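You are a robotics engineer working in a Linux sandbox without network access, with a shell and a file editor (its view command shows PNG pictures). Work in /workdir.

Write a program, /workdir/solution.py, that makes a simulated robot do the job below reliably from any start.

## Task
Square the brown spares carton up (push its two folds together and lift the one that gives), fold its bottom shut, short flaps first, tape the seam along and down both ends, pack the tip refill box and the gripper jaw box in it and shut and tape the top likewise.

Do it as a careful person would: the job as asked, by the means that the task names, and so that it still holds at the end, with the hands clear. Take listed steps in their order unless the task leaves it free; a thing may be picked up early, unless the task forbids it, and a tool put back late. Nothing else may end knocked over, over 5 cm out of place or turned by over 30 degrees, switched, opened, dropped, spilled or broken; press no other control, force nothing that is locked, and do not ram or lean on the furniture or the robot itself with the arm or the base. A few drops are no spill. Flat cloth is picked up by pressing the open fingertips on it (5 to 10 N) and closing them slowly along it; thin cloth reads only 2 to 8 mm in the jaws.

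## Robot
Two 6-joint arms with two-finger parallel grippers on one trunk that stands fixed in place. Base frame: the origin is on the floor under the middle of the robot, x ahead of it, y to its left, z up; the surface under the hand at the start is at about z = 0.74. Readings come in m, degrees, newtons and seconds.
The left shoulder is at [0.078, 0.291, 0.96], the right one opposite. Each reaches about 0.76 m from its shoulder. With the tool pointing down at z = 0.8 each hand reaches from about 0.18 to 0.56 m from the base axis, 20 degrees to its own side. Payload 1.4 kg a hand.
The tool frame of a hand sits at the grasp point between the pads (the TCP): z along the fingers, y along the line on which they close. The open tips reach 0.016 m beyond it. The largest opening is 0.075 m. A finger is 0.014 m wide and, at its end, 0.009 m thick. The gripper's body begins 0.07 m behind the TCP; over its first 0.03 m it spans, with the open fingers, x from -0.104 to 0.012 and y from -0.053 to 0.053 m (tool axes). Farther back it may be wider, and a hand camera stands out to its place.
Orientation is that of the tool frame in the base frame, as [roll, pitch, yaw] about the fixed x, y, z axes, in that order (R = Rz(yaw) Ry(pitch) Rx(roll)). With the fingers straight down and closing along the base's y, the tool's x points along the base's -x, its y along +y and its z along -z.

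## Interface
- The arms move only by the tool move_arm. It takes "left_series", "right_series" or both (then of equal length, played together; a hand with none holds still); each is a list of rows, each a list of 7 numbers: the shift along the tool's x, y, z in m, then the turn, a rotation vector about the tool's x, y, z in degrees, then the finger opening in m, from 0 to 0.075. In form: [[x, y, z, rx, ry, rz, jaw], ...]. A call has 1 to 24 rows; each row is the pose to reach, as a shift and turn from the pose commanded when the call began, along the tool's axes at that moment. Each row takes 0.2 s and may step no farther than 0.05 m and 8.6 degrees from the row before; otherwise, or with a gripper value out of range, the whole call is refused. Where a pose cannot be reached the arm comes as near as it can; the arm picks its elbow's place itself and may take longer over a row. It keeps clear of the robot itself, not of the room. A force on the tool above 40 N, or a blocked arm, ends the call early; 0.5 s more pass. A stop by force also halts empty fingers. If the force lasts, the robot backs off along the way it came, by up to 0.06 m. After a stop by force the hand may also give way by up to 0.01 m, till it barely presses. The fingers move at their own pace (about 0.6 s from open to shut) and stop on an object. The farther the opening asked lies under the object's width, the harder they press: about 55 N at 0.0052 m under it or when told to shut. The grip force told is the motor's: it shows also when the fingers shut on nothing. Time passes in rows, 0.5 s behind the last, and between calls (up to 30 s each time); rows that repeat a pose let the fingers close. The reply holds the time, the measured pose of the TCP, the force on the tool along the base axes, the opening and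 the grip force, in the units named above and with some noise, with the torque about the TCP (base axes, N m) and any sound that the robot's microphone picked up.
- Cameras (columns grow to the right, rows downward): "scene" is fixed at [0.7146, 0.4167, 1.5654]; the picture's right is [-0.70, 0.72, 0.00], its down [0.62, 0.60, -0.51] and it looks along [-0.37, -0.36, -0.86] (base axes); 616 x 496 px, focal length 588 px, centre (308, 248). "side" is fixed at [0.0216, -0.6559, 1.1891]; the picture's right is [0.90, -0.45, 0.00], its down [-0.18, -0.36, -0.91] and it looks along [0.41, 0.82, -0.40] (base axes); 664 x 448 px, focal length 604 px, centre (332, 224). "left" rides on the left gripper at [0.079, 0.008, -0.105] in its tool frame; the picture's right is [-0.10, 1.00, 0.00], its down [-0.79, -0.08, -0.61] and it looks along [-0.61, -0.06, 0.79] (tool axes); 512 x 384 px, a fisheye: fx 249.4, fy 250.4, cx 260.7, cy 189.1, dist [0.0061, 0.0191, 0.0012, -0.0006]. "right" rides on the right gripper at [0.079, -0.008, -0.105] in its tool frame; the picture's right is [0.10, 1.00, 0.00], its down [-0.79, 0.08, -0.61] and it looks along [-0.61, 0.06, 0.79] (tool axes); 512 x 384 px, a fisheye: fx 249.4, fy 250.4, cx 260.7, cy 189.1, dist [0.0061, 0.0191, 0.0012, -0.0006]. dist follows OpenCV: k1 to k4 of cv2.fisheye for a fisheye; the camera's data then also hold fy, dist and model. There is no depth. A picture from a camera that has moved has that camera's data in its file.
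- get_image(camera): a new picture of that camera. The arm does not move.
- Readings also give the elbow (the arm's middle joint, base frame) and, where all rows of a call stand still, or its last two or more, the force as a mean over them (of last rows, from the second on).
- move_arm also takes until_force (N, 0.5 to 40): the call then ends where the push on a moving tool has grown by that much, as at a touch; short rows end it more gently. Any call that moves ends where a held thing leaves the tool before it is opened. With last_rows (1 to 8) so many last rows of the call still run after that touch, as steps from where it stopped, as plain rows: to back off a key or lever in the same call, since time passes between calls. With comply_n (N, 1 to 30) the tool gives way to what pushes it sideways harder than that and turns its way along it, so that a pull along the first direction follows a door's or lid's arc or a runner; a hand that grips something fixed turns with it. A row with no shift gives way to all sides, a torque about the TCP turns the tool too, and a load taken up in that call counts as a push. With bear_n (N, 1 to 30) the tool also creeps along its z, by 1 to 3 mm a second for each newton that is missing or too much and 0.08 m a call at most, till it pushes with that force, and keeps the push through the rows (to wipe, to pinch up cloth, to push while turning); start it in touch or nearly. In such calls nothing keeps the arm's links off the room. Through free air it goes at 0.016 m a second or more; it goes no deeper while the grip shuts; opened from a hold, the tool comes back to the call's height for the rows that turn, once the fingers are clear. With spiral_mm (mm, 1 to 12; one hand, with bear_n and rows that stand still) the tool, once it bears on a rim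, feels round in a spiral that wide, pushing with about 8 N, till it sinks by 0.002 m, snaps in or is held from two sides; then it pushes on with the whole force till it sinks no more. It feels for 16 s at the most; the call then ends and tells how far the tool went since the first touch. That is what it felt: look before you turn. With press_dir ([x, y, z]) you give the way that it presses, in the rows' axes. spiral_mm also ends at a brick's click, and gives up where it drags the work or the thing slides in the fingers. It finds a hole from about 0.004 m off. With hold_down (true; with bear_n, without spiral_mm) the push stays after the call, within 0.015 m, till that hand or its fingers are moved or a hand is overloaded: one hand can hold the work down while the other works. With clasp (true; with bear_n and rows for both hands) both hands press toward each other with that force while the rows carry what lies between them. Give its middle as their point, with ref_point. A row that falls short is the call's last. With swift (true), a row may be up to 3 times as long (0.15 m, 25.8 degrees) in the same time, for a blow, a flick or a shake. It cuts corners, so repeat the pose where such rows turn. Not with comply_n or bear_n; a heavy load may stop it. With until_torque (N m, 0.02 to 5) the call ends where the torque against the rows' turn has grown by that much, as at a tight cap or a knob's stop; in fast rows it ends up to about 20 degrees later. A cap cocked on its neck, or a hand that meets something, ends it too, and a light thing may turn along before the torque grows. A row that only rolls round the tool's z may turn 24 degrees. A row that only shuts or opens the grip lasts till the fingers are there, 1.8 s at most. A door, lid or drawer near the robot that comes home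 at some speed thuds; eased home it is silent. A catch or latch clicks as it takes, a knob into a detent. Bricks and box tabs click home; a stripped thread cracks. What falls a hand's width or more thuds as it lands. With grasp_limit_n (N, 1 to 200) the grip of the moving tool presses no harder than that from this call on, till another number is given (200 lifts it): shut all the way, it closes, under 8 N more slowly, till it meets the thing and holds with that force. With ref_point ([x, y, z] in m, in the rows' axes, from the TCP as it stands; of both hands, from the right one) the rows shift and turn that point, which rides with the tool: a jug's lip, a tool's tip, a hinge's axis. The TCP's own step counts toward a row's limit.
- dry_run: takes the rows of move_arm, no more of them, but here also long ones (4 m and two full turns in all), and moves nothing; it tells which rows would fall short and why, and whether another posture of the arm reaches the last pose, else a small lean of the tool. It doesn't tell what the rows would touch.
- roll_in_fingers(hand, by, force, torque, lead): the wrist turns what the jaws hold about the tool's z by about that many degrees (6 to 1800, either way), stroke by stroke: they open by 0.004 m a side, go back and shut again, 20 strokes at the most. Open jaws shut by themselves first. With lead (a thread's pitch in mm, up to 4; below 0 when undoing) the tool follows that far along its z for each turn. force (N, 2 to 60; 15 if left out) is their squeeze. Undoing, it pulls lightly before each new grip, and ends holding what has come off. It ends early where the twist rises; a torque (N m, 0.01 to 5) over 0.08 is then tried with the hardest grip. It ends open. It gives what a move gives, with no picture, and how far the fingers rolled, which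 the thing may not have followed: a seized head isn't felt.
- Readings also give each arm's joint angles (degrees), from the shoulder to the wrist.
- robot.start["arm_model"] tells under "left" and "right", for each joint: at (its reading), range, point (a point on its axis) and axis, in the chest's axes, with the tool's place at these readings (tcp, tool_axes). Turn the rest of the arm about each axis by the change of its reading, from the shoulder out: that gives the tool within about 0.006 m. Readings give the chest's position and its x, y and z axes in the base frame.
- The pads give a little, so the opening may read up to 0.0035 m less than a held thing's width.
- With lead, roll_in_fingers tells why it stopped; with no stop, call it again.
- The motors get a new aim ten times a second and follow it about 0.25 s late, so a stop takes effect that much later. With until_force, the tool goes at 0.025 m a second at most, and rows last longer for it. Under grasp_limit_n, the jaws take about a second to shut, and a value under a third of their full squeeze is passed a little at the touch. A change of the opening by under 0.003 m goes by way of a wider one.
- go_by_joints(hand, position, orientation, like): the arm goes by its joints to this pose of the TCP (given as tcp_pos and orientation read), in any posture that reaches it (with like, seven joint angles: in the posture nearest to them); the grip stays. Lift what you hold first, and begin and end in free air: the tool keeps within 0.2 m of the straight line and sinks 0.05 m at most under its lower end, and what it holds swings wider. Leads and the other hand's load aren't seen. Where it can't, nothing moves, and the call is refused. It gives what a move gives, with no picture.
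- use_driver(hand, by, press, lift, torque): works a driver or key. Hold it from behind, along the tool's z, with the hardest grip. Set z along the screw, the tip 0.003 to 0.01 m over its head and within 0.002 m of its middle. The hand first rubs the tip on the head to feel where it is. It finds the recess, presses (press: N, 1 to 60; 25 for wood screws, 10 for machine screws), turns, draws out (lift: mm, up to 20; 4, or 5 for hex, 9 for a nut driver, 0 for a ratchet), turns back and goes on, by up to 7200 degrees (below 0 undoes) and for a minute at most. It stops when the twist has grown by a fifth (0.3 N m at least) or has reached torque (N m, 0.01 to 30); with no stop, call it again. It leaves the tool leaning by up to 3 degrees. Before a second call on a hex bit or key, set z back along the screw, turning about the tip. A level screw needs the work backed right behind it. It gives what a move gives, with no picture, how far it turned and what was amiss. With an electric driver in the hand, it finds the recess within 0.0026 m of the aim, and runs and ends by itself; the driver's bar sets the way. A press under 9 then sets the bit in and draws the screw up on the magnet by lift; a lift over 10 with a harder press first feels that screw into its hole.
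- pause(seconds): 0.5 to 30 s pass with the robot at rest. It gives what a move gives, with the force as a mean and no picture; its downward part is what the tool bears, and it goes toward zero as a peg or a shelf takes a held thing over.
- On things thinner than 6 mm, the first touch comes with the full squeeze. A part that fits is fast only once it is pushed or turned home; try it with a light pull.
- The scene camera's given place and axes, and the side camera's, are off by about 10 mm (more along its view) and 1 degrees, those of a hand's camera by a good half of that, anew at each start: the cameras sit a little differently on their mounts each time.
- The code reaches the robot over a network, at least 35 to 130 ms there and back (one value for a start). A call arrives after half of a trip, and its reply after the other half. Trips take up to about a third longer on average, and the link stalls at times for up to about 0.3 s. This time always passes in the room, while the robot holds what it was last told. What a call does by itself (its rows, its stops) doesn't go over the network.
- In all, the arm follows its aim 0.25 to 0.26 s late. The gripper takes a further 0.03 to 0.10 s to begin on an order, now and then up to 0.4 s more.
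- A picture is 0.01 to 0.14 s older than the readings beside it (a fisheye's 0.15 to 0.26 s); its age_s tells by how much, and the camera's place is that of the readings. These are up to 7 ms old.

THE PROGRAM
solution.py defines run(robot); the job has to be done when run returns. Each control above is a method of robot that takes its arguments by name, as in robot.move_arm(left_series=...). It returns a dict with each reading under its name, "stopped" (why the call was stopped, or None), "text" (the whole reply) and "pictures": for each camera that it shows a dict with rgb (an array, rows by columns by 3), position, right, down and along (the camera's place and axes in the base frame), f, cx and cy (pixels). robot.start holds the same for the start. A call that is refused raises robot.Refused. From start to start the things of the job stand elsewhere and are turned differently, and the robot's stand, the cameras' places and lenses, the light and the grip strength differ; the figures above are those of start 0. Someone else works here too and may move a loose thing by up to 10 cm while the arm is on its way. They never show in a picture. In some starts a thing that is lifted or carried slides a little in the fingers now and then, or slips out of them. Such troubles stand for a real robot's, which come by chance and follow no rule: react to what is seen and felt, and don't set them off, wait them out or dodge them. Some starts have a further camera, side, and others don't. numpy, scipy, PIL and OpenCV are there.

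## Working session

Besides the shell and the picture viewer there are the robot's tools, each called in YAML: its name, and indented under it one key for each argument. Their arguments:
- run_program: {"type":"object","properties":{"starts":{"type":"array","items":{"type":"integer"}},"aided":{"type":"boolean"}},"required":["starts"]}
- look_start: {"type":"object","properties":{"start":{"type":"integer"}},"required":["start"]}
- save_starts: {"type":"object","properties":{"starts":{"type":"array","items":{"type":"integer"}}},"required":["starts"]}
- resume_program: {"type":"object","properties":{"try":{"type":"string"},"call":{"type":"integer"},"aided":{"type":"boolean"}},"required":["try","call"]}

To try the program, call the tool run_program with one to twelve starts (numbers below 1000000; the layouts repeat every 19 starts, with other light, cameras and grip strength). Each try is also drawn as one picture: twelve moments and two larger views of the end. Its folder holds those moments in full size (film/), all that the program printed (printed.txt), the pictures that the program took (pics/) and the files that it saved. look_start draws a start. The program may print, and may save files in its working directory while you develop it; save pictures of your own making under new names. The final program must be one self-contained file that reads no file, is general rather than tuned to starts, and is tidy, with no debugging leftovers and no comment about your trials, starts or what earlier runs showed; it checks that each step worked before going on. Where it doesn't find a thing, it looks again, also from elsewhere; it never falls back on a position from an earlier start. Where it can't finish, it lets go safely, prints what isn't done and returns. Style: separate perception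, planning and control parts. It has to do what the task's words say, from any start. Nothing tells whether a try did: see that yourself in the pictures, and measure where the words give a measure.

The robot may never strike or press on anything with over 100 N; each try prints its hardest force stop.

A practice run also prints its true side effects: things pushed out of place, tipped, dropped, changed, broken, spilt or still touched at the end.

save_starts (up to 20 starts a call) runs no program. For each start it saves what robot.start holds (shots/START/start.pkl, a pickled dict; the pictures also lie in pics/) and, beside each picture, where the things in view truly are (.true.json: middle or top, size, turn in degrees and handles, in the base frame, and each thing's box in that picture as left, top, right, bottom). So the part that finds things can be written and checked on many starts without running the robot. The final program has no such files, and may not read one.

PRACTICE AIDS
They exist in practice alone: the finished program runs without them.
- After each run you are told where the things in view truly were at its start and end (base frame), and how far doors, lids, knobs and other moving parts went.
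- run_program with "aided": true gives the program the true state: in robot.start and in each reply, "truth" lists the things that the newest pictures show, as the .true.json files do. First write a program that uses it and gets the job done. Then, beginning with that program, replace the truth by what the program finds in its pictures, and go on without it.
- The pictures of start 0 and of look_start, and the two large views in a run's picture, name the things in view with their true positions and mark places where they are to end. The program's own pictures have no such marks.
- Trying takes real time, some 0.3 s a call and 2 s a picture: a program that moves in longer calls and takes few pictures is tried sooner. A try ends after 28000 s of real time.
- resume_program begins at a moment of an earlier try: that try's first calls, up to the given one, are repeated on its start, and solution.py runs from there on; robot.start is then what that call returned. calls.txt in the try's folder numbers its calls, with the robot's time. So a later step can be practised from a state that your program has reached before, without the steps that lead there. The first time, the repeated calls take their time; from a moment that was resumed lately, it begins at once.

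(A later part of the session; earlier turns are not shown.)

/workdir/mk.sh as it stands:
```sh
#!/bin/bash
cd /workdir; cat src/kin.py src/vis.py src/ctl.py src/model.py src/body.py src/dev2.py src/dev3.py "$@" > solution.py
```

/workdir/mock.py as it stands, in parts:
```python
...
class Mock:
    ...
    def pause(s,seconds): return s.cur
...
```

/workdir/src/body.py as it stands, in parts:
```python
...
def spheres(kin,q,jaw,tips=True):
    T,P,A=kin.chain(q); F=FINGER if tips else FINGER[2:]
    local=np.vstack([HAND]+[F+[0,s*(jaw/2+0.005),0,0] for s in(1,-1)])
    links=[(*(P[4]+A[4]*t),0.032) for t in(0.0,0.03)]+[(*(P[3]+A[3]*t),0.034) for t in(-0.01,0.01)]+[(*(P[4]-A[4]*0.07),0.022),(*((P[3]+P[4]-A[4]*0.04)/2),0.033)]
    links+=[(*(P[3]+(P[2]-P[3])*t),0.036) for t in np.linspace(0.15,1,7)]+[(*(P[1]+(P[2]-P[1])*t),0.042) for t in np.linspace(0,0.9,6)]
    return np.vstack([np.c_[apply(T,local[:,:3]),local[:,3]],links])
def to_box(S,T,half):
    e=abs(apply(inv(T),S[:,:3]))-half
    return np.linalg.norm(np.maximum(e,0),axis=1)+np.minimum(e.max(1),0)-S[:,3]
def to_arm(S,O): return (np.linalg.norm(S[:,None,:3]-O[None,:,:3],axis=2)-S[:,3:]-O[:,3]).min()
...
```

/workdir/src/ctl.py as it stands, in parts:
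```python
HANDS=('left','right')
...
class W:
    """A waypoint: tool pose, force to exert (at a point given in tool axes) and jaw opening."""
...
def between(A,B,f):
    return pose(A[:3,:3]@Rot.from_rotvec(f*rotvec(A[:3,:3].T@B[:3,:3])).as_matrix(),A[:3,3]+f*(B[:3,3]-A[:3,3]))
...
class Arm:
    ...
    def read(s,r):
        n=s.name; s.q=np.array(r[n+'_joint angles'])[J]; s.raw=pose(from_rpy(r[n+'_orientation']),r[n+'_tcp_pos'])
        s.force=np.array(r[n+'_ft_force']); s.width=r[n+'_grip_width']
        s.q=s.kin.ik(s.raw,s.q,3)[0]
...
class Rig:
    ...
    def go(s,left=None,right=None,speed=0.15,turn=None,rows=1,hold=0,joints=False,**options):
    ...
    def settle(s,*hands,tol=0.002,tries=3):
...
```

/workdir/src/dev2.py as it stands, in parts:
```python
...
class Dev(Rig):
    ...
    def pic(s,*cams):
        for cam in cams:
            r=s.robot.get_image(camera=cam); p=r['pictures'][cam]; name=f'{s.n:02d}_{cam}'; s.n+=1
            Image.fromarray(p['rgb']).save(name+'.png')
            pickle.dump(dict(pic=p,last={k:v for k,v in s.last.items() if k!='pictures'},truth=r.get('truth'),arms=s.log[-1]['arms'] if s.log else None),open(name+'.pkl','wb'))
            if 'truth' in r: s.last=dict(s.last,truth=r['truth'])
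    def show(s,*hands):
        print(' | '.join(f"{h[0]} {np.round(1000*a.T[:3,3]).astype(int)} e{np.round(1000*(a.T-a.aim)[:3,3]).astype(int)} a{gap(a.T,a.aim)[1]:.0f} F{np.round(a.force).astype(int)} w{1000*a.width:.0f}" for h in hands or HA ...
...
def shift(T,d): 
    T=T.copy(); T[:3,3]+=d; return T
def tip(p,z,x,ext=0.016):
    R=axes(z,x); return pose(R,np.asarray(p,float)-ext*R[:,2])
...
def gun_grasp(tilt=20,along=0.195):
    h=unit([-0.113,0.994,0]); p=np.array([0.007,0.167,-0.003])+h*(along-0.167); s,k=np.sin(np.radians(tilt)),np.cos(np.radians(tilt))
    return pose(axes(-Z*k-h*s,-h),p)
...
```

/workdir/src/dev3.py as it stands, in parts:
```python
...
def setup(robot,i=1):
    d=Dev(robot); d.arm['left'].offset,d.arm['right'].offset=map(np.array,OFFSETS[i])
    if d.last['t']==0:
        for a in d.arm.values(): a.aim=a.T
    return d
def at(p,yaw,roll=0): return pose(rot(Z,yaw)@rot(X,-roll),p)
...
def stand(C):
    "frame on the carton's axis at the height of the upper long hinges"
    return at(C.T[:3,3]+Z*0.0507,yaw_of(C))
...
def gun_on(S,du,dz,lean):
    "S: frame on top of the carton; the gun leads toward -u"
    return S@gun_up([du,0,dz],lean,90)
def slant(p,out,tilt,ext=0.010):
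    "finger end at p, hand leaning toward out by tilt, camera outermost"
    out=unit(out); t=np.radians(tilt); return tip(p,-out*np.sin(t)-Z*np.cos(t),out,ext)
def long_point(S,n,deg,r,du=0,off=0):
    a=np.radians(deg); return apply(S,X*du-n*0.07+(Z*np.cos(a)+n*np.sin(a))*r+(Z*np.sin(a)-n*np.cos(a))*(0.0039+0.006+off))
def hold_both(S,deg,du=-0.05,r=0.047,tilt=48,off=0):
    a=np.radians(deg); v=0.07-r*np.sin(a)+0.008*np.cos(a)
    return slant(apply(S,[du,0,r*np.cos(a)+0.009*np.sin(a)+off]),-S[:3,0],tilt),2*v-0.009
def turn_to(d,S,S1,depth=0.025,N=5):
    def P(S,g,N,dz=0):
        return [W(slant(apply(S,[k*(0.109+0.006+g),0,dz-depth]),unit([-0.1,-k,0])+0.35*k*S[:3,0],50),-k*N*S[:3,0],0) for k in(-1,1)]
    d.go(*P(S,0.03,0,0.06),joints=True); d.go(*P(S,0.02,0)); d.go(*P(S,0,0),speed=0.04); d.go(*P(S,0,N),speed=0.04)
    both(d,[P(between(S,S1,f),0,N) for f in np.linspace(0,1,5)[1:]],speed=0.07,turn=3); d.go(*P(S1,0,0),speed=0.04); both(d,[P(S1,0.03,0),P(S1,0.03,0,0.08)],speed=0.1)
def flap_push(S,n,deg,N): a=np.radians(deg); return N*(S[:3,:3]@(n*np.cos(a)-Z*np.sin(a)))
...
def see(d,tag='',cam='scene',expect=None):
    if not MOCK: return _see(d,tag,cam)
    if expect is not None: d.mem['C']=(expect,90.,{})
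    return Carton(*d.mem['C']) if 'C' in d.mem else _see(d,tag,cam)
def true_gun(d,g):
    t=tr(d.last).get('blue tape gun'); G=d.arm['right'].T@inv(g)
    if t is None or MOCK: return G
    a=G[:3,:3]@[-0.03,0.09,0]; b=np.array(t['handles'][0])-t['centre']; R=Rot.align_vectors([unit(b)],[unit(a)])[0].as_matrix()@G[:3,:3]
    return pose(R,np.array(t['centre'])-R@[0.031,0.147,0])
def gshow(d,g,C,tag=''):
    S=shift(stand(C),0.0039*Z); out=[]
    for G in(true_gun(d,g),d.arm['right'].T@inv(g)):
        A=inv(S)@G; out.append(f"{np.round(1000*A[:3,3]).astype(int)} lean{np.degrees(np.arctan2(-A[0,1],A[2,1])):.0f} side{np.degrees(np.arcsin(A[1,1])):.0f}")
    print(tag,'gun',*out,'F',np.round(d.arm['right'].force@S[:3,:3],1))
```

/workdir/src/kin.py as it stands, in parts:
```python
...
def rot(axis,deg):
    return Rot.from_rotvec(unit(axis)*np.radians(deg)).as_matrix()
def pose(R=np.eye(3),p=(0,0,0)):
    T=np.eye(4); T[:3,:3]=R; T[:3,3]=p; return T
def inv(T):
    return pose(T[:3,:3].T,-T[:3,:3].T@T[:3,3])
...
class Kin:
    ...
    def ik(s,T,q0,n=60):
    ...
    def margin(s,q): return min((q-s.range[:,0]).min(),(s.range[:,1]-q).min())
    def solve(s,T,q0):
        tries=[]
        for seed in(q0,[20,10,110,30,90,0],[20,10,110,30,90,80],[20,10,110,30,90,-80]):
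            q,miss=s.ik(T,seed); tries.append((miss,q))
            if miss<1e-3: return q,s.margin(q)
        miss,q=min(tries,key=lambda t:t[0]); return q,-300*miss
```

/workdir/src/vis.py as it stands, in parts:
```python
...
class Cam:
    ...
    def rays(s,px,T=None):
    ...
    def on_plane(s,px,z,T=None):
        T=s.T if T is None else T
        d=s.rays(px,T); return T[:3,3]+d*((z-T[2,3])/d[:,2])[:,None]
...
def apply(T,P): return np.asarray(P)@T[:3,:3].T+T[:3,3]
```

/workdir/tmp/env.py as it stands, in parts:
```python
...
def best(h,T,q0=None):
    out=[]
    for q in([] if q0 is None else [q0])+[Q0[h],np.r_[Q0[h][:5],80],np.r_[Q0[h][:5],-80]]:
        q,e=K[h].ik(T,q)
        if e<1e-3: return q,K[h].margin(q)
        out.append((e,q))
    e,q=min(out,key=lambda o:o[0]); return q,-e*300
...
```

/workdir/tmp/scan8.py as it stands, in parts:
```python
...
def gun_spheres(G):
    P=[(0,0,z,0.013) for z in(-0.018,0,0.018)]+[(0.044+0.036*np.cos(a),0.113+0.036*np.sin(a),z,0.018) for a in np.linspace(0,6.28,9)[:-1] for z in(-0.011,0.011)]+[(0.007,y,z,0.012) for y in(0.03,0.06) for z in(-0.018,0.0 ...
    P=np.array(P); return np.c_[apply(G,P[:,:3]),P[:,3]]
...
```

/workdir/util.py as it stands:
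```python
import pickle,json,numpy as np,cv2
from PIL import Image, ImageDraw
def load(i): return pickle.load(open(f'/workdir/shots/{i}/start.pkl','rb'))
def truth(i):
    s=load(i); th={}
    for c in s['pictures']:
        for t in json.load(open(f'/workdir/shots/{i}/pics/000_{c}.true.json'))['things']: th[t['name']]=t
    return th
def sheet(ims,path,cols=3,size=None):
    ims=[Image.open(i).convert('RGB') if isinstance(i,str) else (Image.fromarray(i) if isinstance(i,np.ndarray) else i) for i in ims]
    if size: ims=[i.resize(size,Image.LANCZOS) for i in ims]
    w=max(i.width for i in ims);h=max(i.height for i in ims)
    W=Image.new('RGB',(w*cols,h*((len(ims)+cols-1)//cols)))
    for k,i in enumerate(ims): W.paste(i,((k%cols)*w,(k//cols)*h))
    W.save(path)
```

```bash
cd /workdir; cat > tmp/scan9.py <<'E'
exec(open('/workdir/tmp/scan8.py').read().split('for cx,cy')[0])
c=Cam(load(1)['pictures']['scene']); print('pole',c.on_plane([[477,77]],0.87),c.on_plane([[583,306],[252,38]],0.87))
for cx,cy,yaw in((0.38,-0.03,-35),(0.38,-0.03,-28),(0.38,0.0,-28),(0.39,0.0,-22),(0.38,-0.06,-35),(0.40,0.02,-15)):
  for top in(0.916,0.849):
    S=at([cx,cy,top],yaw); u,v=S[:3,0],S[:3,1]
    poses=[gun_on(S,*p) for p in((0.16,-0.05,-15),(0.12,0.03,-15),(-0.09,0.0125,33),(-0.135,-0.05,35),(-0.15,-0.045,-5))]
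    sol=[best('right',G@g) for G in poses]; obst=[np.vstack([spheres(K['right'],q,0.02),gun_spheres(G)]) for (q,m),G in zip(sol,poses)]
    plate=min(to_box(o[:len(o)-29-6],pose(p=[0.0,0,0.83]),np.array([0.14,0.5,0.04])).min() for o in obst)
    res=[]
    for du in(-0.03,0,0.03,0.06):
      for dv in(0.02,0.05):
        for tv in(0.2,0.5,0.8):
          for tu in(-0.3,0,0.3):
            for ro in(0,40):
              T=tip(apply(S,[du,dv,0.008]),-Z-tv*v+tu*u,rot(Z,-ro)@-u,0.012); q,e=K['left'].ik(T,[-20,30,70,50,90,0],25); m=K['left'].margin(q)
              if e>1e-3 or m<10 or q[2]<55: continue
              Sp=spheres(K['left'],q,0); res.append((min(to_arm(Sp,o) for o in obst[2:4]),du,dv,tv,tu,ro,round(m),round(q[2])))
    res.sort(reverse=True); r2=[r for r in res if r[2]==0.02]
    print(cx,cy,yaw,top,[round(m) for q,m in sol],[round(q[2]) for q,m in sol],f'plate{1000*plate:.0f}',[(round(1000*r[0]),*r[1:]) for r in res[:1]+r2[:1]])
E
time python3 tmp/scan9.py
```

```text
pole [[-0.024  0.009  0.87 ]] [[ 0.222  0.444  0.87 ]
 [ 0.234 -0.325  0.87 ]]
0.38 -0.03 -35 0.916 [35, 38, 44, 39, 37] [103, 97, 131, 136, 138] plate87 [(52, 0, 0.05, 0.8, 0.3, 0, 24, 65), (35, 0.03, 0.02, 0.8, 0.3, 40, 25, 58)]
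0.38 -0.03 -35 0.849 [35, 38, 33, 31, 25] [111, 110, 142, 143, 150] plate21 [(56, 0, 0.05, 0.8, 0.3, 0, 38, 76), (43, 0.03, 0.02, 0.8, 0.3, 40, 39, 70)]
0.38 -0.03 -28 0.916 [29, 32, 38, 31, 34] [93, 88, 137, 144, 141] plate87 [(66, 0.03, 0.05, 0.8, 0.3, 40, 31, 67), (51, 0.03, 0.02, 0.8, 0.3, 40, 34, 68)]
0.38 -0.03 -28 0.849 [29, 32, 26, 23, 22] [102, 101, 149, 152, 153] plate21 [(83, 0.06, 0.05, 0.8, 0.3, 40, 39, 64), (71, 0.06, 0.02, 0.8, 0.3, 40, 42, 66)]
0.38 0.0 -28 0.916 [33, 36, 43, 37, 38] [93, 88, 132, 138, 137] plate87 [(65, 0.03, 0.05, 0.8, 0.3, 0, 28, 68), (55, 0.06, 0.02, 0.8, 0.3, 40, 28, 59)]
0.38 0.0 -28 0.849 [33, 36, 32, 29, 27] [101, 101, 143, 145, 148] plate21 [(69, 0.06, 0.05, 0.8, 0.3, 0, 36, 65), (57, 0.06, 0.02, 0.8, 0.3, 40, 42, 71)]
0.39 0.0 -22 0.916 [28, 31, 39, 30, 37] [80, 76, 136, 145, 138] plate89 [(88, 0.06, 0.05, 0.8, 0.3, 40, 30, 62), (76, 0.06, 0.02, 0.8, 0.3, 40, 33, 63)]
0.39 0.0 -22 0.849 [28, 31, 27, 22, 26] [89, 90, 148, 153, 149] plate25 [(88, 0.06, 0.05, 0.8, 0.3, 40, 44, 74), (76, 0.06, 0.02, 0.8, 0.3, 40, 47, 74)]
0.38 -0.06 -35 0.916 [30, 34, 39, 33, 33] [103, 97, 136, 142, 142] plate87 [(56, 0, 0.05, 0.8, 0.3, 0, 25, 61), (34, 0, 0.02, 0.8, 0.3, 0, 29, 64)]
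0.38 -0.06 -35 0.849 [30, 34, 27, 25, 21] [111, 110, 148, 150, 154] plate21 [(66, 0.03, 0.05, 0.8, 0.3, 40, 35, 61), (51, 0.03, 0.02, 0.8, 0.3, 40, 38, 64)]
0.4 0.02 -15 0.916 [25, 27, 37, 26, 40] [61, 58, 138, 149, 135] plate93 [(88, 0.06, 0.05, 0.8, 0.3, 40, 36, 71), (76, 0.06, 0.02, 0.8, 0.3, 40, 39, 71)]
0.4 0.02 -15 0.849 [25, 27, 25, 18, 29] [72, 74, 150, 157, 146] plate34 [(88, 0.06, 0.05, 0.8, 0.3, 40, 50, 81), (76, 0.06, 0.02, 0.8, 0.3, 40, 52, 81)]
real	0m28.222s
user	0m24.001s
sys	0m0.283s
```

```bash
cd /workdir; cat exp16.py | head -8; echo ----; cat exp14.py; echo ----; cat exp13.py; echo ----; cat exp11.py; echo ----; cat exp10.py; echo ----; cat exp9_pop.py; echo; python3 - <<'E'
import pickle
for r in('028','029'):
    L=pickle.load(open(f'/workdir/runs/{r}_start1/log.pkl','rb')); print(r,L[0]['t'],L[-1]['t'],len(L))
E
head -1 runs/029_start1/solution.py >/dev/null; grep RESUME= runs/02[5-9]_start1/solution.py; sed -n 66,80p runs/029_start1/calls.txt | tr '\n' ';'
```

```text
RESUME='027_start1'
def run(robot):
    d=setup(robot); L,R=d.arm['left'],d.arm['right']
    C=see(d,'stand',None); S=stand(C)
    turn_to(d,S,at([0.39,-0.02,S[2,3]],-45)); C=see(d,'turned',expect=at([0.39,-0.02,0.861],-45,90)); S=stand(C); u,v=S[:3,0],S[:3,1]
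    left=lambda p,jaw,F=(0,0,0):W(slant(apply(S,p),-u,50),F,jaw)
    front=lambda a,N,off=0,r=0.052:W(slant(long_point(S,Y,a,r,-0.04+0.07*max(0,a-45)/45,off),-v,55),flap_push(S,Y,a,N),0)
    d.go(left([-0.17,0.058,0.09],0.065),W(shift(front(0,0,0.04).T,0.06*Z)),joints=True)
----
RESUME='026_start1'
def run(robot):
    d=setup(robot); L,R=d.arm['left'],d.arm['right']
    C=see(d,'stand',None); S=stand(C)
    P=lambda deg,N=0:[W(on_short(S,n,deg,0.058-0.006*deg/150,np.interp(deg,(0,90,150),(55,40,20))),N*(S[:3,:3]@(n*np.cos(np.radians(deg))-Z*np.sin(np.radians(deg)))),jaw=0) for n in(X,-X)]
    for a,N in((150,2),(160,3),(165,6)):
        both(d,[P(a,N)],speed=0.05); d.show(); see(d,a,None)
    d.pause(30); see(d,'held')
    both(d,[P(a) for a in (120,90,60)],speed=0.1); see(d,'rest',None)
    for t in(2,5,20): d.pause(t); see(d,t)
----
RESUME='024_start1'
def run(robot):
    d=setup(robot); L,R=d.arm['left'],d.arm['right']
    C=see(d,'stand',None); S=stand(C)
    P=lambda deg,off=0:[W(on_short(S,n,deg,0.058-0.006*deg/150,np.interp(deg,(0,90,150),(55,40,25)),off),jaw=0) for n in(X,-X)]
    d.go(*clasp(at(C.T[:3,3]+0.03*Z,yaw_of(C)),0.08,0,0,45),joints=True); d.go(*P(0,0.07),joints=True); d.go(*P(0,0.02)); d.settle(*HANDS)
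    both(d,[P(a) for a in range(0,91,15)],speed=0.06); d.show(); see(d,'at90','side')
    both(d,[P(a) for a in range(105,136,15)],speed=0.05); d.show(); see(d,'at135',None)
    both(d,[P(150)],speed=0.05); d.show(); see(d,'at150'); d.pause(10)
    both(d,[P(a) for a in (120,90,60)],speed=0.1); see(d,'rest',None)
    Q=lambda deg,off=0,r=0.058:[W(on_long(S,n,deg,r-0.006*deg/90,du,ln,50,off)) for n,du,ln in((Y,-0.02,20),(-Y,0.02,5))]
    both(d,[[W(shift(w.T,0.06*Z)) for w in P(60)],Q(0,0.02,0.11),Q(0,0.015)]); see(d,'ready',None)
    for a in(10,20,35,55,75,90):
        both(d,[Q(a)],speed=0.04); d.show(); see(d,a,'side' if a in(35,90) else None)
----
RESUME='023_start1'
def run(robot):
    d=setup(robot); L,R=d.arm['left'],d.arm['right']
    C=see(d,'lying',None); A=at(C.T[:3,3],yaw_of(C))
    d.go(right=shift(R.aim,[0,-0.06,0.02]))
    d.go(*clasp(shift(A,0.07*Z),0.07,0)); d.go(*clasp(A,0.03,0)); d.settle(*HANDS); d.go(*clasp(A,0.005,0),speed=0.03); d.go(*clasp(A,0.005,6),speed=0.03); d.show(); see(d,'clasped','side')
    def carry(path): both(d,[clasp(B,0.005,6) for B in path],speed=0.07,turn=4); d.show()
    carry([shift(A,0.03*Z)]); see(d,'lifted')
    carry([at([0.36,0.08,0.885],-90,15),at([0.35,0.02,0.905],-90,45)]); see(d,'half','side')
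    carry([at([0.35,0,0.90],-90,70),at([0.35,0,0.885],-90,90)]); see(d,'up')
    B=at([0.35,0,0.86],-90,90); carry([B]); see(d,'down')
    d.go(*clasp(B,0.005,0),speed=0.03); d.go(*clasp(B,0.04,0),speed=0.05); see(d,'released'); d.pause(5); see(d,'5s','side')
----
RESUME='022_start1'
def run(robot):
    d=setup(robot); L,R=d.arm['left'],d.arm['right']
    C=see(d,'popped',None); A=flat_frame(C); u=A[:3,0]
    l=lambda du,z,t=13:H(A,t,1,du,z); r=lambda du,z,t=29:H(A,t,-1,du,z)
    ul=(L.T-l(0,0))[:3,3]@u; zl=(L.T-l(0,0))[2,3]; print(ul,zl,(R.T-r(0,0))[:3,3]@A[:3,:3])
    def arc(deg,tl,Fl,Fr,out=0):
        t=np.radians(deg); return W(l(ul-out,zl+out,tl),Fl),W(r(0.105+0.14*np.cos(t),0.003+0.14*np.sin(t)),Fr)
    d.go(*arc(45,15,3*u-2*Z,-5*u),speed=0.06); see(d,'45',None)
    d.go(*arc(65,25,2*u-2*Z,-3*u-Z),speed=0.06); see(d,'65',None)
    d.go(*arc(85,38,2*u-2*Z,-2*u-3*Z),speed=0.06); d.show(); see(d,'85','side')
    d.go(right=arc(88,40,0*Z,-2*u-5*Z)[1],speed=0.06); d.go(left=[l(ul-0.02,0.02,38),l(ul-0.12,0.08,38)]); see(d,'alone',None)
    for deg in(100,115,130,138,115,90):
        d.go(right=arc(deg,40,0*Z,-1*u-4*Z)[1],speed=0.05); d.show('right'); see(d,deg,None)
    d.go(right=shift(R.aim,0.03*u+0.04*Z),speed=0.04); see(d,'free','side'); d.pause(5); see(d,'5s')
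----
RESUME='021_start1'
def drag(d):
    C=see(d,'start',None); A=flat_frame(C); B=pose(rot(Z,-90),[0.34,0.13,TABLE])
    both=lambda A,z,N:(W(H(A,15,1,-0.03,z),-N*Z,0),W(H(A,15,-1,0.17,z),-N*Z,0))
    d.go(*both(A,0.1,0)); d.go(*both(A,0.03,0)); d.go(*both(A,0.012,0),speed=0.05); d.go(*both(A,0.012,6),speed=0.05); d.show()
    d.go(*both(B,0.012,6),speed=0.05); d.show(); d.go(*both(B,0.06,0))
def run(robot):
    d=setup(robot); L,R=d.arm['left'],d.arm['right']
    C=see(d,'dragged'); A=flat_frame(C); u=A[:3,0]
    l=lambda du,z,t=13:H(A,t,1,du,z); r=lambda du,z,t=29:H(A,t,-1,du,z)
    d.go([l(-0.118,0.06),l(-0.118,0.02)],[r(0.258,0.06),r(0.258,0.02)])
    d.go(W(l(-0.115,0.004),-3*Z),W(r(0.255,0.009),-3*Z),speed=0.04)
    zl=(L.T-l(0,0))[2,3]; zr=(R.T-r(0,0))[2,3]; print('touch',zl.round(4),zr.round(4))
    where=lambda:((L.T-l(0,0))[:3,3]@u,(R.T-r(0,0))[:3,3]@u)
    d.go(W(l(-0.105,zl),-2*Z+7*u),W(r(0.245,zr),-2*Z-7*u),speed=0.02)
    ul,ur=where(); print('meet',ul.round(4),ur.round(4),(R.T-r(0,0))[2,3].round(4),true_carton(d.last).wall)
    for N,z in((7,0.03),(10,0.03),(13,0.03),(16,0.03),(20,0.03),(24,0.03)):
        d.go(W(l(ul,zl),N*u-(2+N*z/0.35)*Z),W(r(ur-z*z/0.7,zr+z),-N*u+(N*z/0.35+0.5 if z else -1)*Z),speed=0.04)
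        a,b=where(); C=true_carton(d.last); print(N,z,round(b-a,4),C.wall,C.T[2,0].round(2))
        if b-a<0.335: break
    d.show(); C=see(d,'popped')
    if C.wall<10: return
    def arc(deg,slide,tl,Fl,Fr,out=0):
        t=np.radians(deg); return W(l(ul+slide-out,zl+out,tl),Fl),W(r(ur-0.14*(1-np.cos(t))+slide,zr-0.005+0.14*np.sin(t)),Fr)
    d.go(*arc(45,0,20,3*u-2*Z,-3*u),speed=0.06); see(d,'45',None)
    d.go(*arc(65,0.04,35,3*u-2*Z,-3*u-Z),speed=0.06); see(d,'65',None)
    d.go(*arc(85,0.08,40,2*u-2*Z,-2*u-3*Z),speed=0.06); d.show(); see(d,'85','side')
    d.go(*arc(85,0.08,40,0*Z,-2*u-4*Z,0.0),speed=0.06); d.go(left=l(ul-0.04,0.08,40)); see(d,'alone',None)
    for deg in(100,115,130,138,115,90):
        d.go(right=arc(deg,0.08,40,0*Z,-1*u-3*Z)[1],speed=0.05); d.show('right'); see(d,deg,None)
    d.go(right=shift(R.aim,0.03*u+0.04*Z),speed=0.04); see(d,'free','side'); d.pause(5); see(d,'5s')

028 104.0 143.3 20
029 140.3 179.8 23
runs/025_start1/solution.py:RESUME='024_start1'
runs/026_start1/solution.py:RESUME='024_start1'
runs/027_start1/solution.py:RESUME='026_start1'
runs/028_start1/solution.py:RESUME='027_start1'
runs/029_start1/solution.py:RESUME='027_start1'
66 103.2 s move_arm;67 104.1 s move_arm;68 134.7 s pause;69 134.8 s get_image;70 137.4 s move_arm;71 140.1 s pause;72 140.3 s get_image;73 141.6 s move_arm;74 143.0 s move_arm;75 144.3 s move_arm;76 145.4 s move_arm;77 148.4 s move_arm;78 149.5 s move_arm;79 151.5 s move_arm;80 151.7 s get_image;
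```

```bash
cd /workdir; cat >> src/dev3.py <<'E'
def long_flaps(d,C,expect=None):
    L,R=d.arm['left'],d.arm['right']; S=stand(C); u,v=S[:3,0],S[:3,1]
    left=lambda p,jaw,F=(0,0,0):W(slant(apply(S,p),-u,50),F,jaw)
    front=lambda a,N,off=0,r=0.052:W(slant(long_point(S,Y,a,r,-0.055,off),-v,57),flap_push(S,Y,a,N),0)
    cos=lambda a:np.cos(np.radians(a))
    d.go(left([-0.15,0.058,0.10],0.065),W(shift(front(0,0,0.04).T,0.06*Z)),joints=True)
    d.go(left([-0.06,0.058,0.09],0.065),front(0,0,0.02)); d.go(left([-0.06,0.058,0.003],0.065),speed=0.08); d.settle(*HANDS); d.go(left([-0.06,0.0475,0.003],0.053),front(0,0,0.0),speed=0.04)
    T=L.aim; a=(0,15,30,45,60,75,88)
    d.go([W(T,-v*6*cos(b)) for b in a],[front(b,6) for b in a],speed=0.04)
    d.pause(4); d.go([W(T,-v*3*cos(b)) for b in (70,50)]+[T],[front(70,3),front(50,0),front(45,0,0.02)],speed=0.06)
    d.go([left([-0.06,0.055,0.003],0.065),left([-0.06,0.055,0.095],0.065)]); C=see(d,'one','side'); S=stand(C); u,v=S[:3,0],S[:3,1]
    back=lambda a,N,off=0,r=0.052:W(slant(long_point(S,-Y,a,r,-0.03,off+0.004*cos(a)),-u+0.9*v,50),flap_push(S,-Y,a,N),0)
    brace=lambda g,N:W(slant(apply(S,[-0.03,-0.08-g,-0.012]),-v,57),N*v)
    d.go([back(0,0,0.02,0.1),back(0,0,0.015)],[brace(0.04,0),brace(0.015,0)]); d.settle(*HANDS); d.go(back(0,0),brace(0,0),speed=0.04)
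    d.go([back(b,6) for b in a],[brace(0,6*cos(b)) for b in a],speed=0.04)
    d.pause(4); d.go([back(70,3),back(50,0),back(45,0,0.03)],[brace(0,1),brace(0,0),brace(0.04,0)],speed=0.06)
    d.go(right=[shift(R.aim,[0,-0.08,0.05]),slant([0.33,-0.27,1.0],-Y,10)]); C=see(d,'two','side'); S=stand(C)
    T,j=hold_both(S,50,-0.06,tilt=25,off=0.03); d.go(W(T,jaw=j)); d.settle('left')
    d.go([W(T,-15*Z*np.sin(np.radians(a))*(a>50),j) for a in(50,60,70,80,90) for T,j in[hold_both(S,a,-0.06,tilt=25)]],speed=0.04); d.show('left'); return see(d,'held')
def fetch_gun(d,G):
    R=d.arm['right']; g=gun_grasp(8); d.mem['G']=G
    d.go(right=W(shift(G@g,0.1*Z),jaw=0.05),joints=True); d.go(right=G@g,speed=0.08); d.settle('right')
    d.go(right=W(jaw=0.0),rows=5); R.load=(4.3,apply(inv(g),[0.035,0.125,0])); d.go(right=shift(G@g,[0.0,-0.03,0.12])); return g
def tape(d,C,g):
    L,R=d.arm['left'],d.arm['right']; S=shift(stand(C),0.0039*Z); u,v=S[:3,0],S[:3,1]
    def U(du,dz,lean,F=(0,0,0)): return W(gun_on(S,du,dz,lean)@g,S[:3,:3]@F,at=inv(g)[:3,3])
    def look(tag,cam='side'): C=see(d,tag,cam); gshow(d,g,C); return C
    d.go(right=U(0.18,0.03,-15),joints=True); d.go(right=U(0.165,0.02,-15),speed=0.04); C=look('ready','scene'); d.pic('left')
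    g=inv(true_gun(d,g))@R.T; d.mem['g']=g; print(g[:3].round(4).tolist())
    d.go(right=[U(0.15,-0.02,-15),U(0.145,-0.05,-15)],speed=0.06)
    d.go(right=[U(0.1215,-0.05,-15),U(0.1215,-0.05,-15,[-5.5,0,0])],speed=0.04,hold=3); look('pressed','left')
    d.go(right=U(0.1215,-0.012,-15,[-5.5,0,1]),speed=0.03); look('up','left')
    d.go(right=[U(0.1215,-0.008,-15,[-2,0,1]),U(0.1215,0.02,-15,[0,0,1]),U(0.10,0.02,-15),U(0.098,0.0125,-15,[-1,0,-8])],speed=0.04); look('top','left')
    d.go(right=U(0.03,0.0125,-10,[-1.5,0,-8]),speed=0.04); look('mid','left')
    hold=lambda du,dv,dz,N=0:W(tip(apply(S,[du,dv,0.008+dz]),-Z-0.6*v+0.2*u,rot(Z,-30)@-u,0.012),-N*Z,0)
    d.go(W(L.aim),speed=0.04); d.go([shift(L.aim,0.03*Z-0.01*u),shift(L.aim,0.12*v+0.05*Z-0.01*u)]); d.go(hold(-0.02,0.13,0.04),joints=True)
    d.go(right=[U(-0.04,0.0125,12,[-1.5,0,-8]),U(-0.09,0.0125,33,[-1.5,0,-8])],speed=0.04); look('-90','scene')
    d.go([hold(0.03,0.04,0.025),hold(0.03,0.02,0)],speed=0.08); d.go(hold(0.03,0.02,0,15),speed=0.04); d.show('left')
    d.go(right=[U(-0.098,0.0125,33,[-1.5,0,-7]),U(-0.10,0.0125,33,[-1,0,-1]),U(-0.13,0.01,33,[-1,0,0]),U(-0.135,-0.016,33)],speed=0.04); look('round')
    d.go(right=[U(-0.1215,-0.016,33),U(-0.1215,-0.016,33,[5.5,0,0])],speed=0.04,hold=2); look('wall')
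    d.go(right=U(-0.1215,-0.052,33,[5.5,0,-1]),speed=0.03); look('down')
    d.go(right=[U(-0.1215,-0.052,33),U(-0.135,-0.048,33)],speed=0.04); look('off')
    for lean in(10,-5,-15):
        d.go(right=U(-0.15,-0.035,lean),speed=0.06); snap='snap' in d.log[-1]['text']; look(lean)
        if snap: break
    d.go(right=U(-0.17,0.06,0)); d.pic('side','scene')
E
cat > exp24.py <<'E'
RESUME='027_start1'
def run(robot):
    d=setup(robot); L,R=d.arm['left'],d.arm['right']
    C=see(d,'stand',None); S=stand(C)
    turn_to(d,S,at([0.385,0.0,S[2,3]],-25)); C=see(d,'turned',expect=at([0.385,0.0,0.861],-25,90))
    C=long_flaps(d,C)
    g=fetch_gun(d,pose(p=np.array([0.38,-0.329,0.769])+[-0.031,-0.147,0]))
    tape(d,C,g)
E
./mk.sh exp24.py; python3 mock.py 1 027_start1 140.3 | grep -v 'yaw-\|^l \| gun \|heard'
```

```text
out of reach right 0.035 [ 16.  62.  17.  86.  39. -81.]
[[0.1119, -0.9936, 0.0157, 0.0038], [-0.9839, -0.113, -0.1383, 0.1948], [0.1392, 0.0, -0.9903, -0.003]]
mock ok 59 245.39999999999992
```

```bash
cd /workdir; cat >> src/dev3.py <<'E'
def pinch_turn(d,S,S1):
    P=lambda S,dz,jaw:W(slant(apply(S,[-0.04,0.072,0.048+dz]),-S[:3,0],35),jaw=jaw)
    d.go(P(S,0.05,0.05),slant([0.3,-0.25,1.02],-Y,30),joints=True); d.go(P(S,0,0.05),speed=0.08); d.settle('left'); d.go(P(S,0,0),rows=5); d.show('left')
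    d.go([P(between(S,S1,f),0,0) for f in np.linspace(0,1,6)[1:]],speed=0.08,turn=4); d.settle('left'); d.go(P(S1,0,0.05),rows=4); d.go(P(S1,0.05,0.05))
E
sed -i 's/turn_to(d,S,at/pinch_turn(d,S,at/' exp24.py; ./mk.sh exp24.py; python3 mock.py 1 027_start1 140.3 | grep -v 'yaw-\|^l \| gun \|heard'
```

```text
[[0.1119, -0.9936, 0.0157, 0.0038], [-0.9839, -0.113, -0.1383, 0.1948], [0.1392, 0.0, -0.9903, -0.003]]
mock ok 64 249.8999999999999
```

resume_program:
  try: "runs/027_start1"
  call: 72
  aided: true

```text
start 1: the program ran to its end; ended at 280 s after 84 calls; force stops 0; side effects: spares back bottom is still touched; spares gun is still touched; picture: runs/038_start1/film.png
truly, at the start (base frame, m): brown spares carton middle [0.455, 0.088, 0.742], turned -106.0 degrees; tip refill box middle [0.516, 0.347, 0.761], turned 1.0 degrees; brown spares carton inside top [0.412, 0.1, 0.813], turned -106.0 degrees; gripper jaw box middle [0.578, -0.242, 0.758], turned -132.0 degrees; blue tape gun middle [0.38, -0.329, 0.769], turned -82.0 degrees; brown spares carton right wall middle [0.407, -0.081, 0.744], turned to 2.0 degrees (shut 90.0, open 0.0); brown spares carton right bottom flap middle [0.328, -0.058, 0.744], turned to -0.0 degrees (shut 90.0, open 0.0); brown spares carton right top flap middle [0.486, -0.103, 0.744], turned to -0.0 degrees (shut 90.0, open 0.0); brown spares carton back wall middle [0.417, -0.047, 0.751], turned to 178.0 degrees (shut 90.0, open 0.0); brown spares carton back bottom flap middle [0.334, -0.023, 0.751], turned to 0.0 degrees (shut 90.0, open 0.0); brown spares carton left bottom flap middle [0.385, 0.144, 0.748], turned to 0.0 degrees (shut 90.0, open 0.0)
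truly, at the end (base frame, m): brown spares carton middle [0.359, -0.06, 0.861], turned -21.0 degrees; tip refill box middle [0.516, 0.347, 0.761], turned 1.0 degrees; brown spares carton inside top [0.384, 0.007, 0.906], turned -21.0 degrees; gripper jaw box middle [0.578, -0.242, 0.758], turned -132.0 degrees; brown spares carton back bottom flap middle [0.403, 0.038, 0.912], turned to 90.6 degrees (shut 90.0, open 0.0); brown spares carton right bottom flap middle [0.454, -0.018, 0.904], turned to 97.3 degrees (shut 90.0, open 0.0); brown spares carton front bottom flap middle [0.371, -0.027, 0.912], turned to 90.5 degrees (shut 90.0, open 0.0); blue tape gun middle [0.258, 0.042, 1.106], turned -28.0 degrees; brown spares carton back wall middle [0.415, 0.072, 0.861], turned to 92.8 degrees (shut 90.0, open 0.0); brown spares carton right wall middle [0.487, -0.032, 0.861], turned to 87.2 degrees (shut 90.0, open 0.0); brown spares carton left bottom flap middle [0.32, 0.03, 0.904], turned to 97.2 degrees (shut 90.0, open 0.0); brown spares carton left wall middle [0.287, 0.044, 0.861], turned to 87.2 degrees (shut 90.0, open 0.0); brown spares carton back top flap middle [0.415, 0.072, 0.775], turned to 0.3 degrees (shut 90.0, open 0.0); brown spares carton right top flap middle [0.487, -0.032, 0.779], turned to -0.0 degrees (shut 90.0, open 0.0); brown spares carton front top flap middle [0.359, -0.059, 0.775], turned to 2.2 degrees (shut 90.0, open 0.0); brown spares carton left top flap middle [0.287, 0.044, 0.779], turned to 0.0 degrees (shut 90.0, open 0.0)
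truly, parts that move: brown spares carton right wall turns from 90 (shut) to 0 (open) degrees: 2 at the start, 2 to 87.4 on the way, 87.2 at the end; brown spares carton right bottom flap turns from 90 (shut) to 0 (open) degrees: -0 at the start, -0 to 97.5 on the way, 97.3 at the end; brown spares carton right top flap turns from 90 (shut) to 0 (open) degrees: -0 at the start, -0 to -0 on the way, -0 at the end; brown spares carton back wall turns from 90 (shut) to 0 (open) degrees: 178 at the start, 92.6 to 178 on the way, 92.8 at the end; brown spares carton back bottom flap turns from 90 (shut) to 0 (open) degrees: 0 at the start, -0.4 to 90.6 on the way, 90.6 at the end; brown spares carton left bottom flap turns from 90 (shut) to 0 (open) degrees: 0 at the start, 0 to 102.5 on the way, 97.2 at the end; brown spares carton front bottom flap turns from 90 (shut) to 0 (open) degrees: -0.3 at the start, -0.3 to 90.7 on the way, 90.5 at the end; brown spares carton left wall turns from 90 (shut) to 0 (open) degrees: 87.3 at the start, 87.2 to 87.4 on the way, 87.2 at the end
b90,l97 T:f2,r-0,b1,l0
ready [387   6 861] yaw-21 uz-0.00 v[-0. -0. -1.] wall87 B:f90,r97,b90,l97 T:f3,r-0,b0,l0
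 gun [156  20  15] lean-18 side-1 [166   0  13] lean-16 side0 F [ 3.9  1.7 -2. ]
[[0.1514, -0.9882, 0.0238, 0.0064], [-0.9776, -0.1532, -0.1445, 0.1965], [0.1465, -0.0014, -0.9892, 0.0122]]
pressed [386   6 861] yaw-21 uz0.00 v[ 0.  0. -1.] wall87 B:f90,r97,b90,l97 T:f3,r-0,b-0,l0
 gun [121   2 -58] lean-16 side-1 [117   2 -56] lean-17 side0 F [ 6.8  0.5 -3.9]
['heard: rip']
up [386   6 861] yaw-21 uz0.00 v[ 0. -0. -1.] wall87 B:f90,r97,b90,l97 T:f3,r-0,b-0,l0
 gun [121  -2 -24] lean-16 side1 [120   3 -19] lean-16 side0 F [ 5.6 -1.  -6.9]
['heard: rip']
top [386   6 861] yaw-21 uz0.00 v[ 0.  0. -1.] wall87 B:f90,r97,b90,l97 T:f3,r-0,b-0,l0
 gun [95 -1 11] lean-17 side-0 [96  0  9] lean-16 side0 F [2.8 0.4 4.8]
['heard: rip, rip']
mid [386   6 861] yaw-21 uz0.00 v[ 0.  0. -1.] wall87 B:f91,r97,b90,l97 T:f3,r-0,b-0,l0
 gun [31 -1 10] lean-9 side-1 [28  0 12] lean-10 side0 F [2.3 1.  5.2]
['heard: rip, rip, rip']
['heard: rip, rip']
-90 [387   6 861] yaw-21 uz-0.00 v[-0. -0. -1.] wall87 B:f91,r97,b90,l97 T:f2,r-0,b0,l0
 gun [-76  -7   9] lean36 side-0 [-90   2  10] lean33 side-0 F [1.  0.6 4.9]
l [426  24 925] e[ 3  2 -8] a2 F[ 0  0 15] w0
round [387   6 861] yaw-21 uz-0.00 v[-0. -0. -1.] wall87 B:f90,r97,b90,l97 T:f2,r-0,b0,l0
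 gun [-134   -9  -29] lean32 side-0 [-139   -1  -22] lean32 side1 F [ 0.8  0.3 -2.6]
wall [387   6 861] yaw-21 uz-0.00 v[-0. -0. -1.] wall87 B:f90,r97,b90,l97 T:f2,r-0,b0,l0
 gun [-124   -1  -24] lean33 side-1 [-124    5  -14] lean33 side-1 F [-6.1  0.4 -2.6]
['heard: snap']
down [387   6 861] yaw-21 uz-0.00 v[-0. -0. -1.] wall87 B:f90,r97,b90,l97 T:f2,r-0,b0,l0
 gun [-125    0  -58] lean33 side-1 [-125    6  -50] lean33 side-0 F [-6.3 -1.1 -0.2]
off [387   6 861] yaw-21 uz-0.00 v[-0. -0. -1.] wall87 B:f90,r97,b91,l97 T:f2,r-0,b0,l0
 gun [-132  -14  -65] lean32 side1 [-135    1  -52] lean33 side0 F [ 0.4 -0.9 -3.8]
10 [387   6 861] yaw-21 uz-0.00 v[-0. -0. -1.] wall87 B:f90,r97,b91,l97 T:f2,r-0,b0,l0
 gun [-159  -10  -51] lean9 side0 [-152    4  -36] lean10 side-0 F [-0.5  0.2 -5.7]
-5 [387   6 861] yaw-21 uz-0.00 v[-0. -0. -1.] wall87 B:f90,r97,b91,l97 T:f2,r-0,b0,l0
 gun [-164   -8  -44] lean-7 side0 [-155    4  -34] lean-5 side-0 F [-0.1 -1.5 -4.6]
-15 [387   6 861] yaw-21 uz-0.00 v[-0. -0. -1.] wall87 B:f90,r97,b91,l97 T:f2,r-0,b0,l0
 gun [-162   -1  -32] lean-16 side-1 [-157    8  -27] lean-16 side-1 F [-2.7 -1.2 -2.8]
```

```bash
cd /workdir; head -9 runs/038_start1/printed.txt; ls runs/038_start1/*.png | xargs -n1 basename | tr '\n' ' '; python3 - <<'E'
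from util import *
import glob
f=lambda n,b:Image.open(n).crop(b).resize((384,384),Image.LANCZOS)
s=sorted(glob.glob('runs/038_start1/*_side.png')); l=sorted(glob.glob('runs/038_start1/*_left.png'))
sheet([f(n,(110,0,410,300)) for n in (l[0],l[1],l[3],l[4])]+[f(n,(270,110,490,330)) for n in (s[2],s[3],s[4],s[-1])],'tmp/a.png',4)
E
```

```text
stand [357   4 861] yaw-89 uz0.00 v[ 0. -0. -1.] wall87 B:f-0,r98,b-0,l97 T:f-0,r-0,b1,l0
l [426  50 969] e[-2  0  2] a1 F[-3  2  0] w2
turned [379   0 861] yaw-26 uz0.00 v[-0. -0. -1.] wall87 B:f-0,r98,b1,l97 T:f0,r-0,b1,l0
one [386   5 861] yaw-20 uz0.00 v[ 0.  0. -1.] wall87 B:f52,r97,b1,l98 T:f2,r-0,b1,l0
two [389   9 861] yaw-21 uz-0.00 v[-0. -0. -1.] wall87 B:f52,r97,b52,l97 T:f2,r-0,b2,l0
l [322  34 925] e[-7  3 -4] a3 F[-1  1 20] w37
held [387   8 861] yaw-21 uz0.00 v[ 0.  0. -1.] wall87 B:f90,r97,b90,l97 T:f2,r-0,b1,l0
ready [387   6 861] yaw-21 uz-0.00 v[-0. -0. -1.] wall87 B:f90,r97,b90,l97 T:f3,r-0,b0,l0
 gun [156  20  15] lean-18 side-1 [166   0  13] lean-16 side0 F [ 3.9  1.7 -2. ]
00_scene.png 01_side.png 02_side.png 03_scene.png 04_scene.png 05_left.png 06_left.png 07_left.png 08_left.png 09_left.png 10_scene.png 11_side.png 12_side.png 13_side.png 14_side.png 15_side.png 16_side.png 17_side.png 18_side.png 19_scene.png film.png 
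```

View /workdir/tmp/a.png

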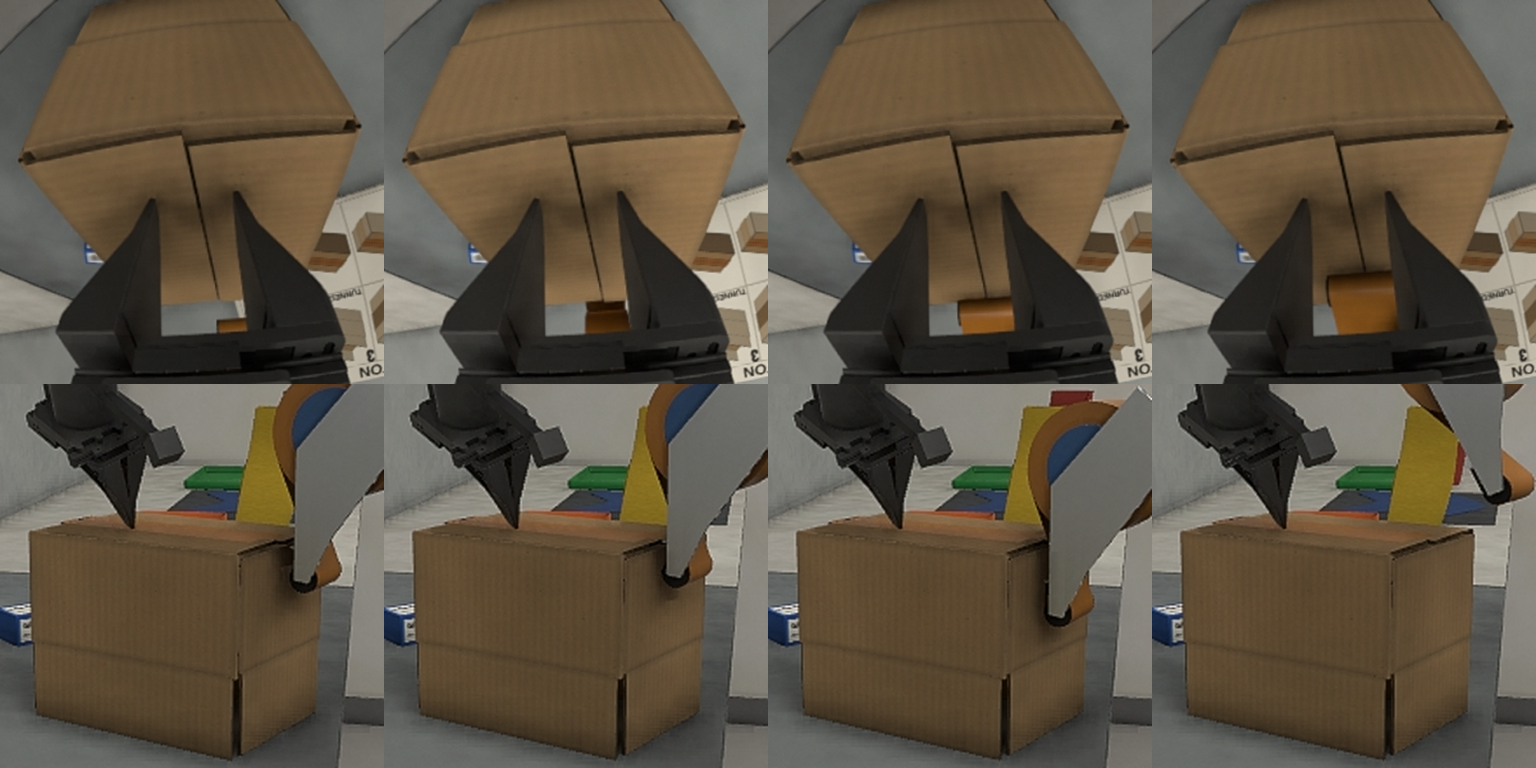

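```bash
cd /workdir
python3 - <<'E'
from util import *
a=Image.fromarray(load(1)['pictures']['scene']['rgb']); b=Image.fromarray(load(1)['pictures']['side']['rgb']); c=Image.open('runs/016_start1/00_right.png').crop((200,10,320,130)).resize((496,496),Image.LANCZOS)
sheet([a,b,Image.fromarray(load(17)['pictures']['scene']['rgb']),c],'tmp/a.png',2); print(a.size,b.size)
E
```

```text
(616, 496) (664, 448)
```

View /workdir/tmp/a.png

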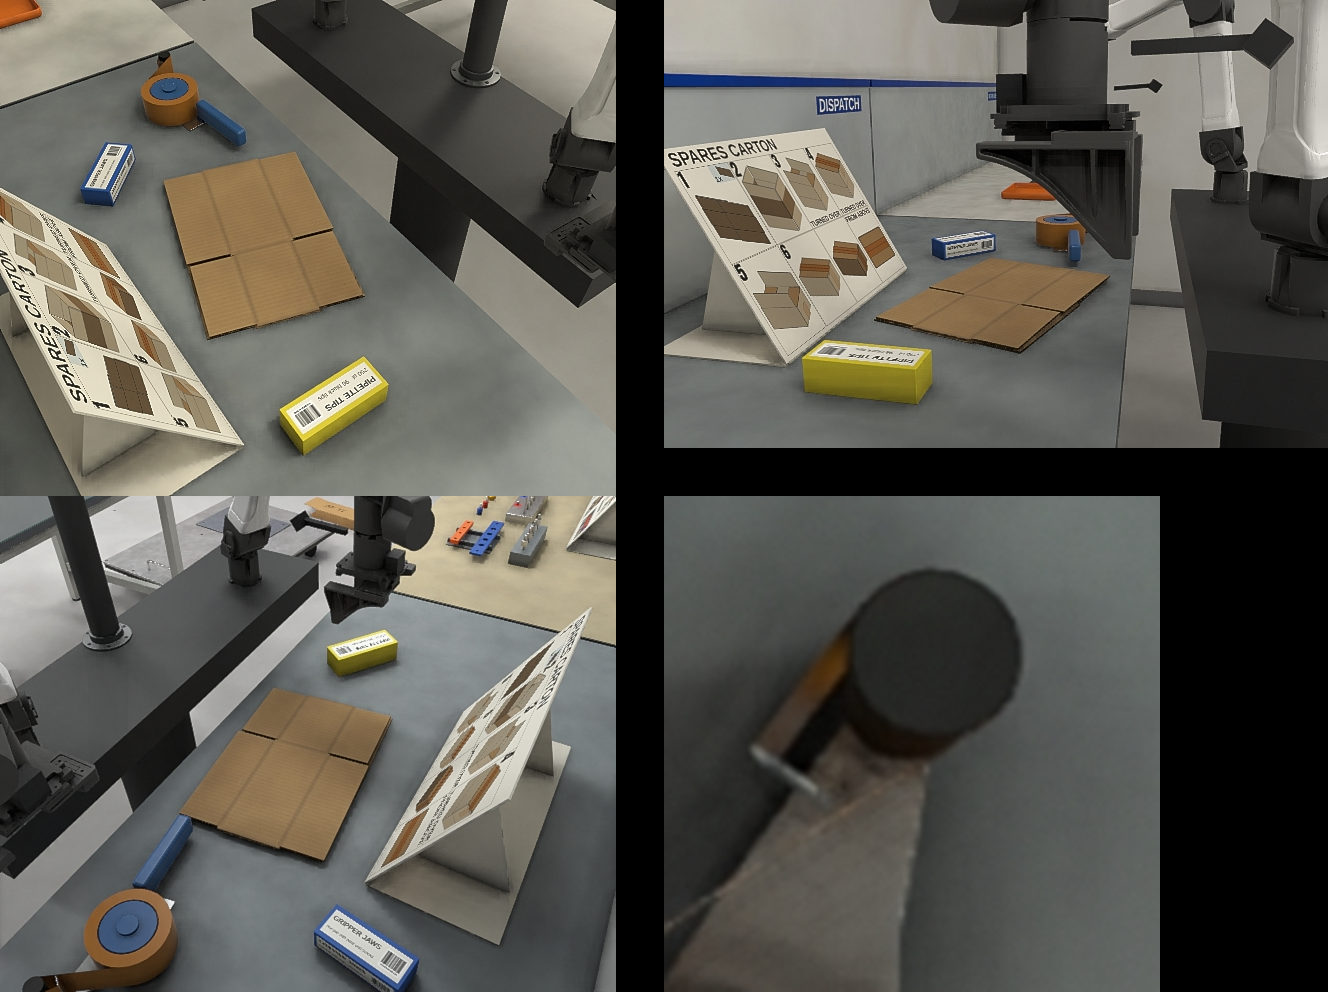

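```bash
cd /workdir; cat > tmp/scan10.py <<'E'
exec(open('/workdir/tmp/scan8.py').read().split('for cx,cy')[0])
def tri(*obs):
    A=np.zeros((3,3));b=np.zeros(3)
    for i,n,px in obs:
        c=Cam(load(i)['pictures'][n]); r=c.rays([px])[0]; M=np.eye(3)-np.outer(r,r); A+=M; b+=M@c.T[:3,3]
    return np.linalg.solve(A,b)
print('right corner',tri((1,'scene',(252,8)),(1,'side',(507,190))),'left',tri((17,'scene',(319,66)),(1,'side',(543,351))),'pole',tri((1,'scene',(476,72)),(17,'scene',(107,140))))
E
python3 tmp/scan10.py
```

```text
right corner [ 0.164 -0.445  0.855] left [0.163 0.433 0.858] pole [-0.036 -0.008  0.861]
```

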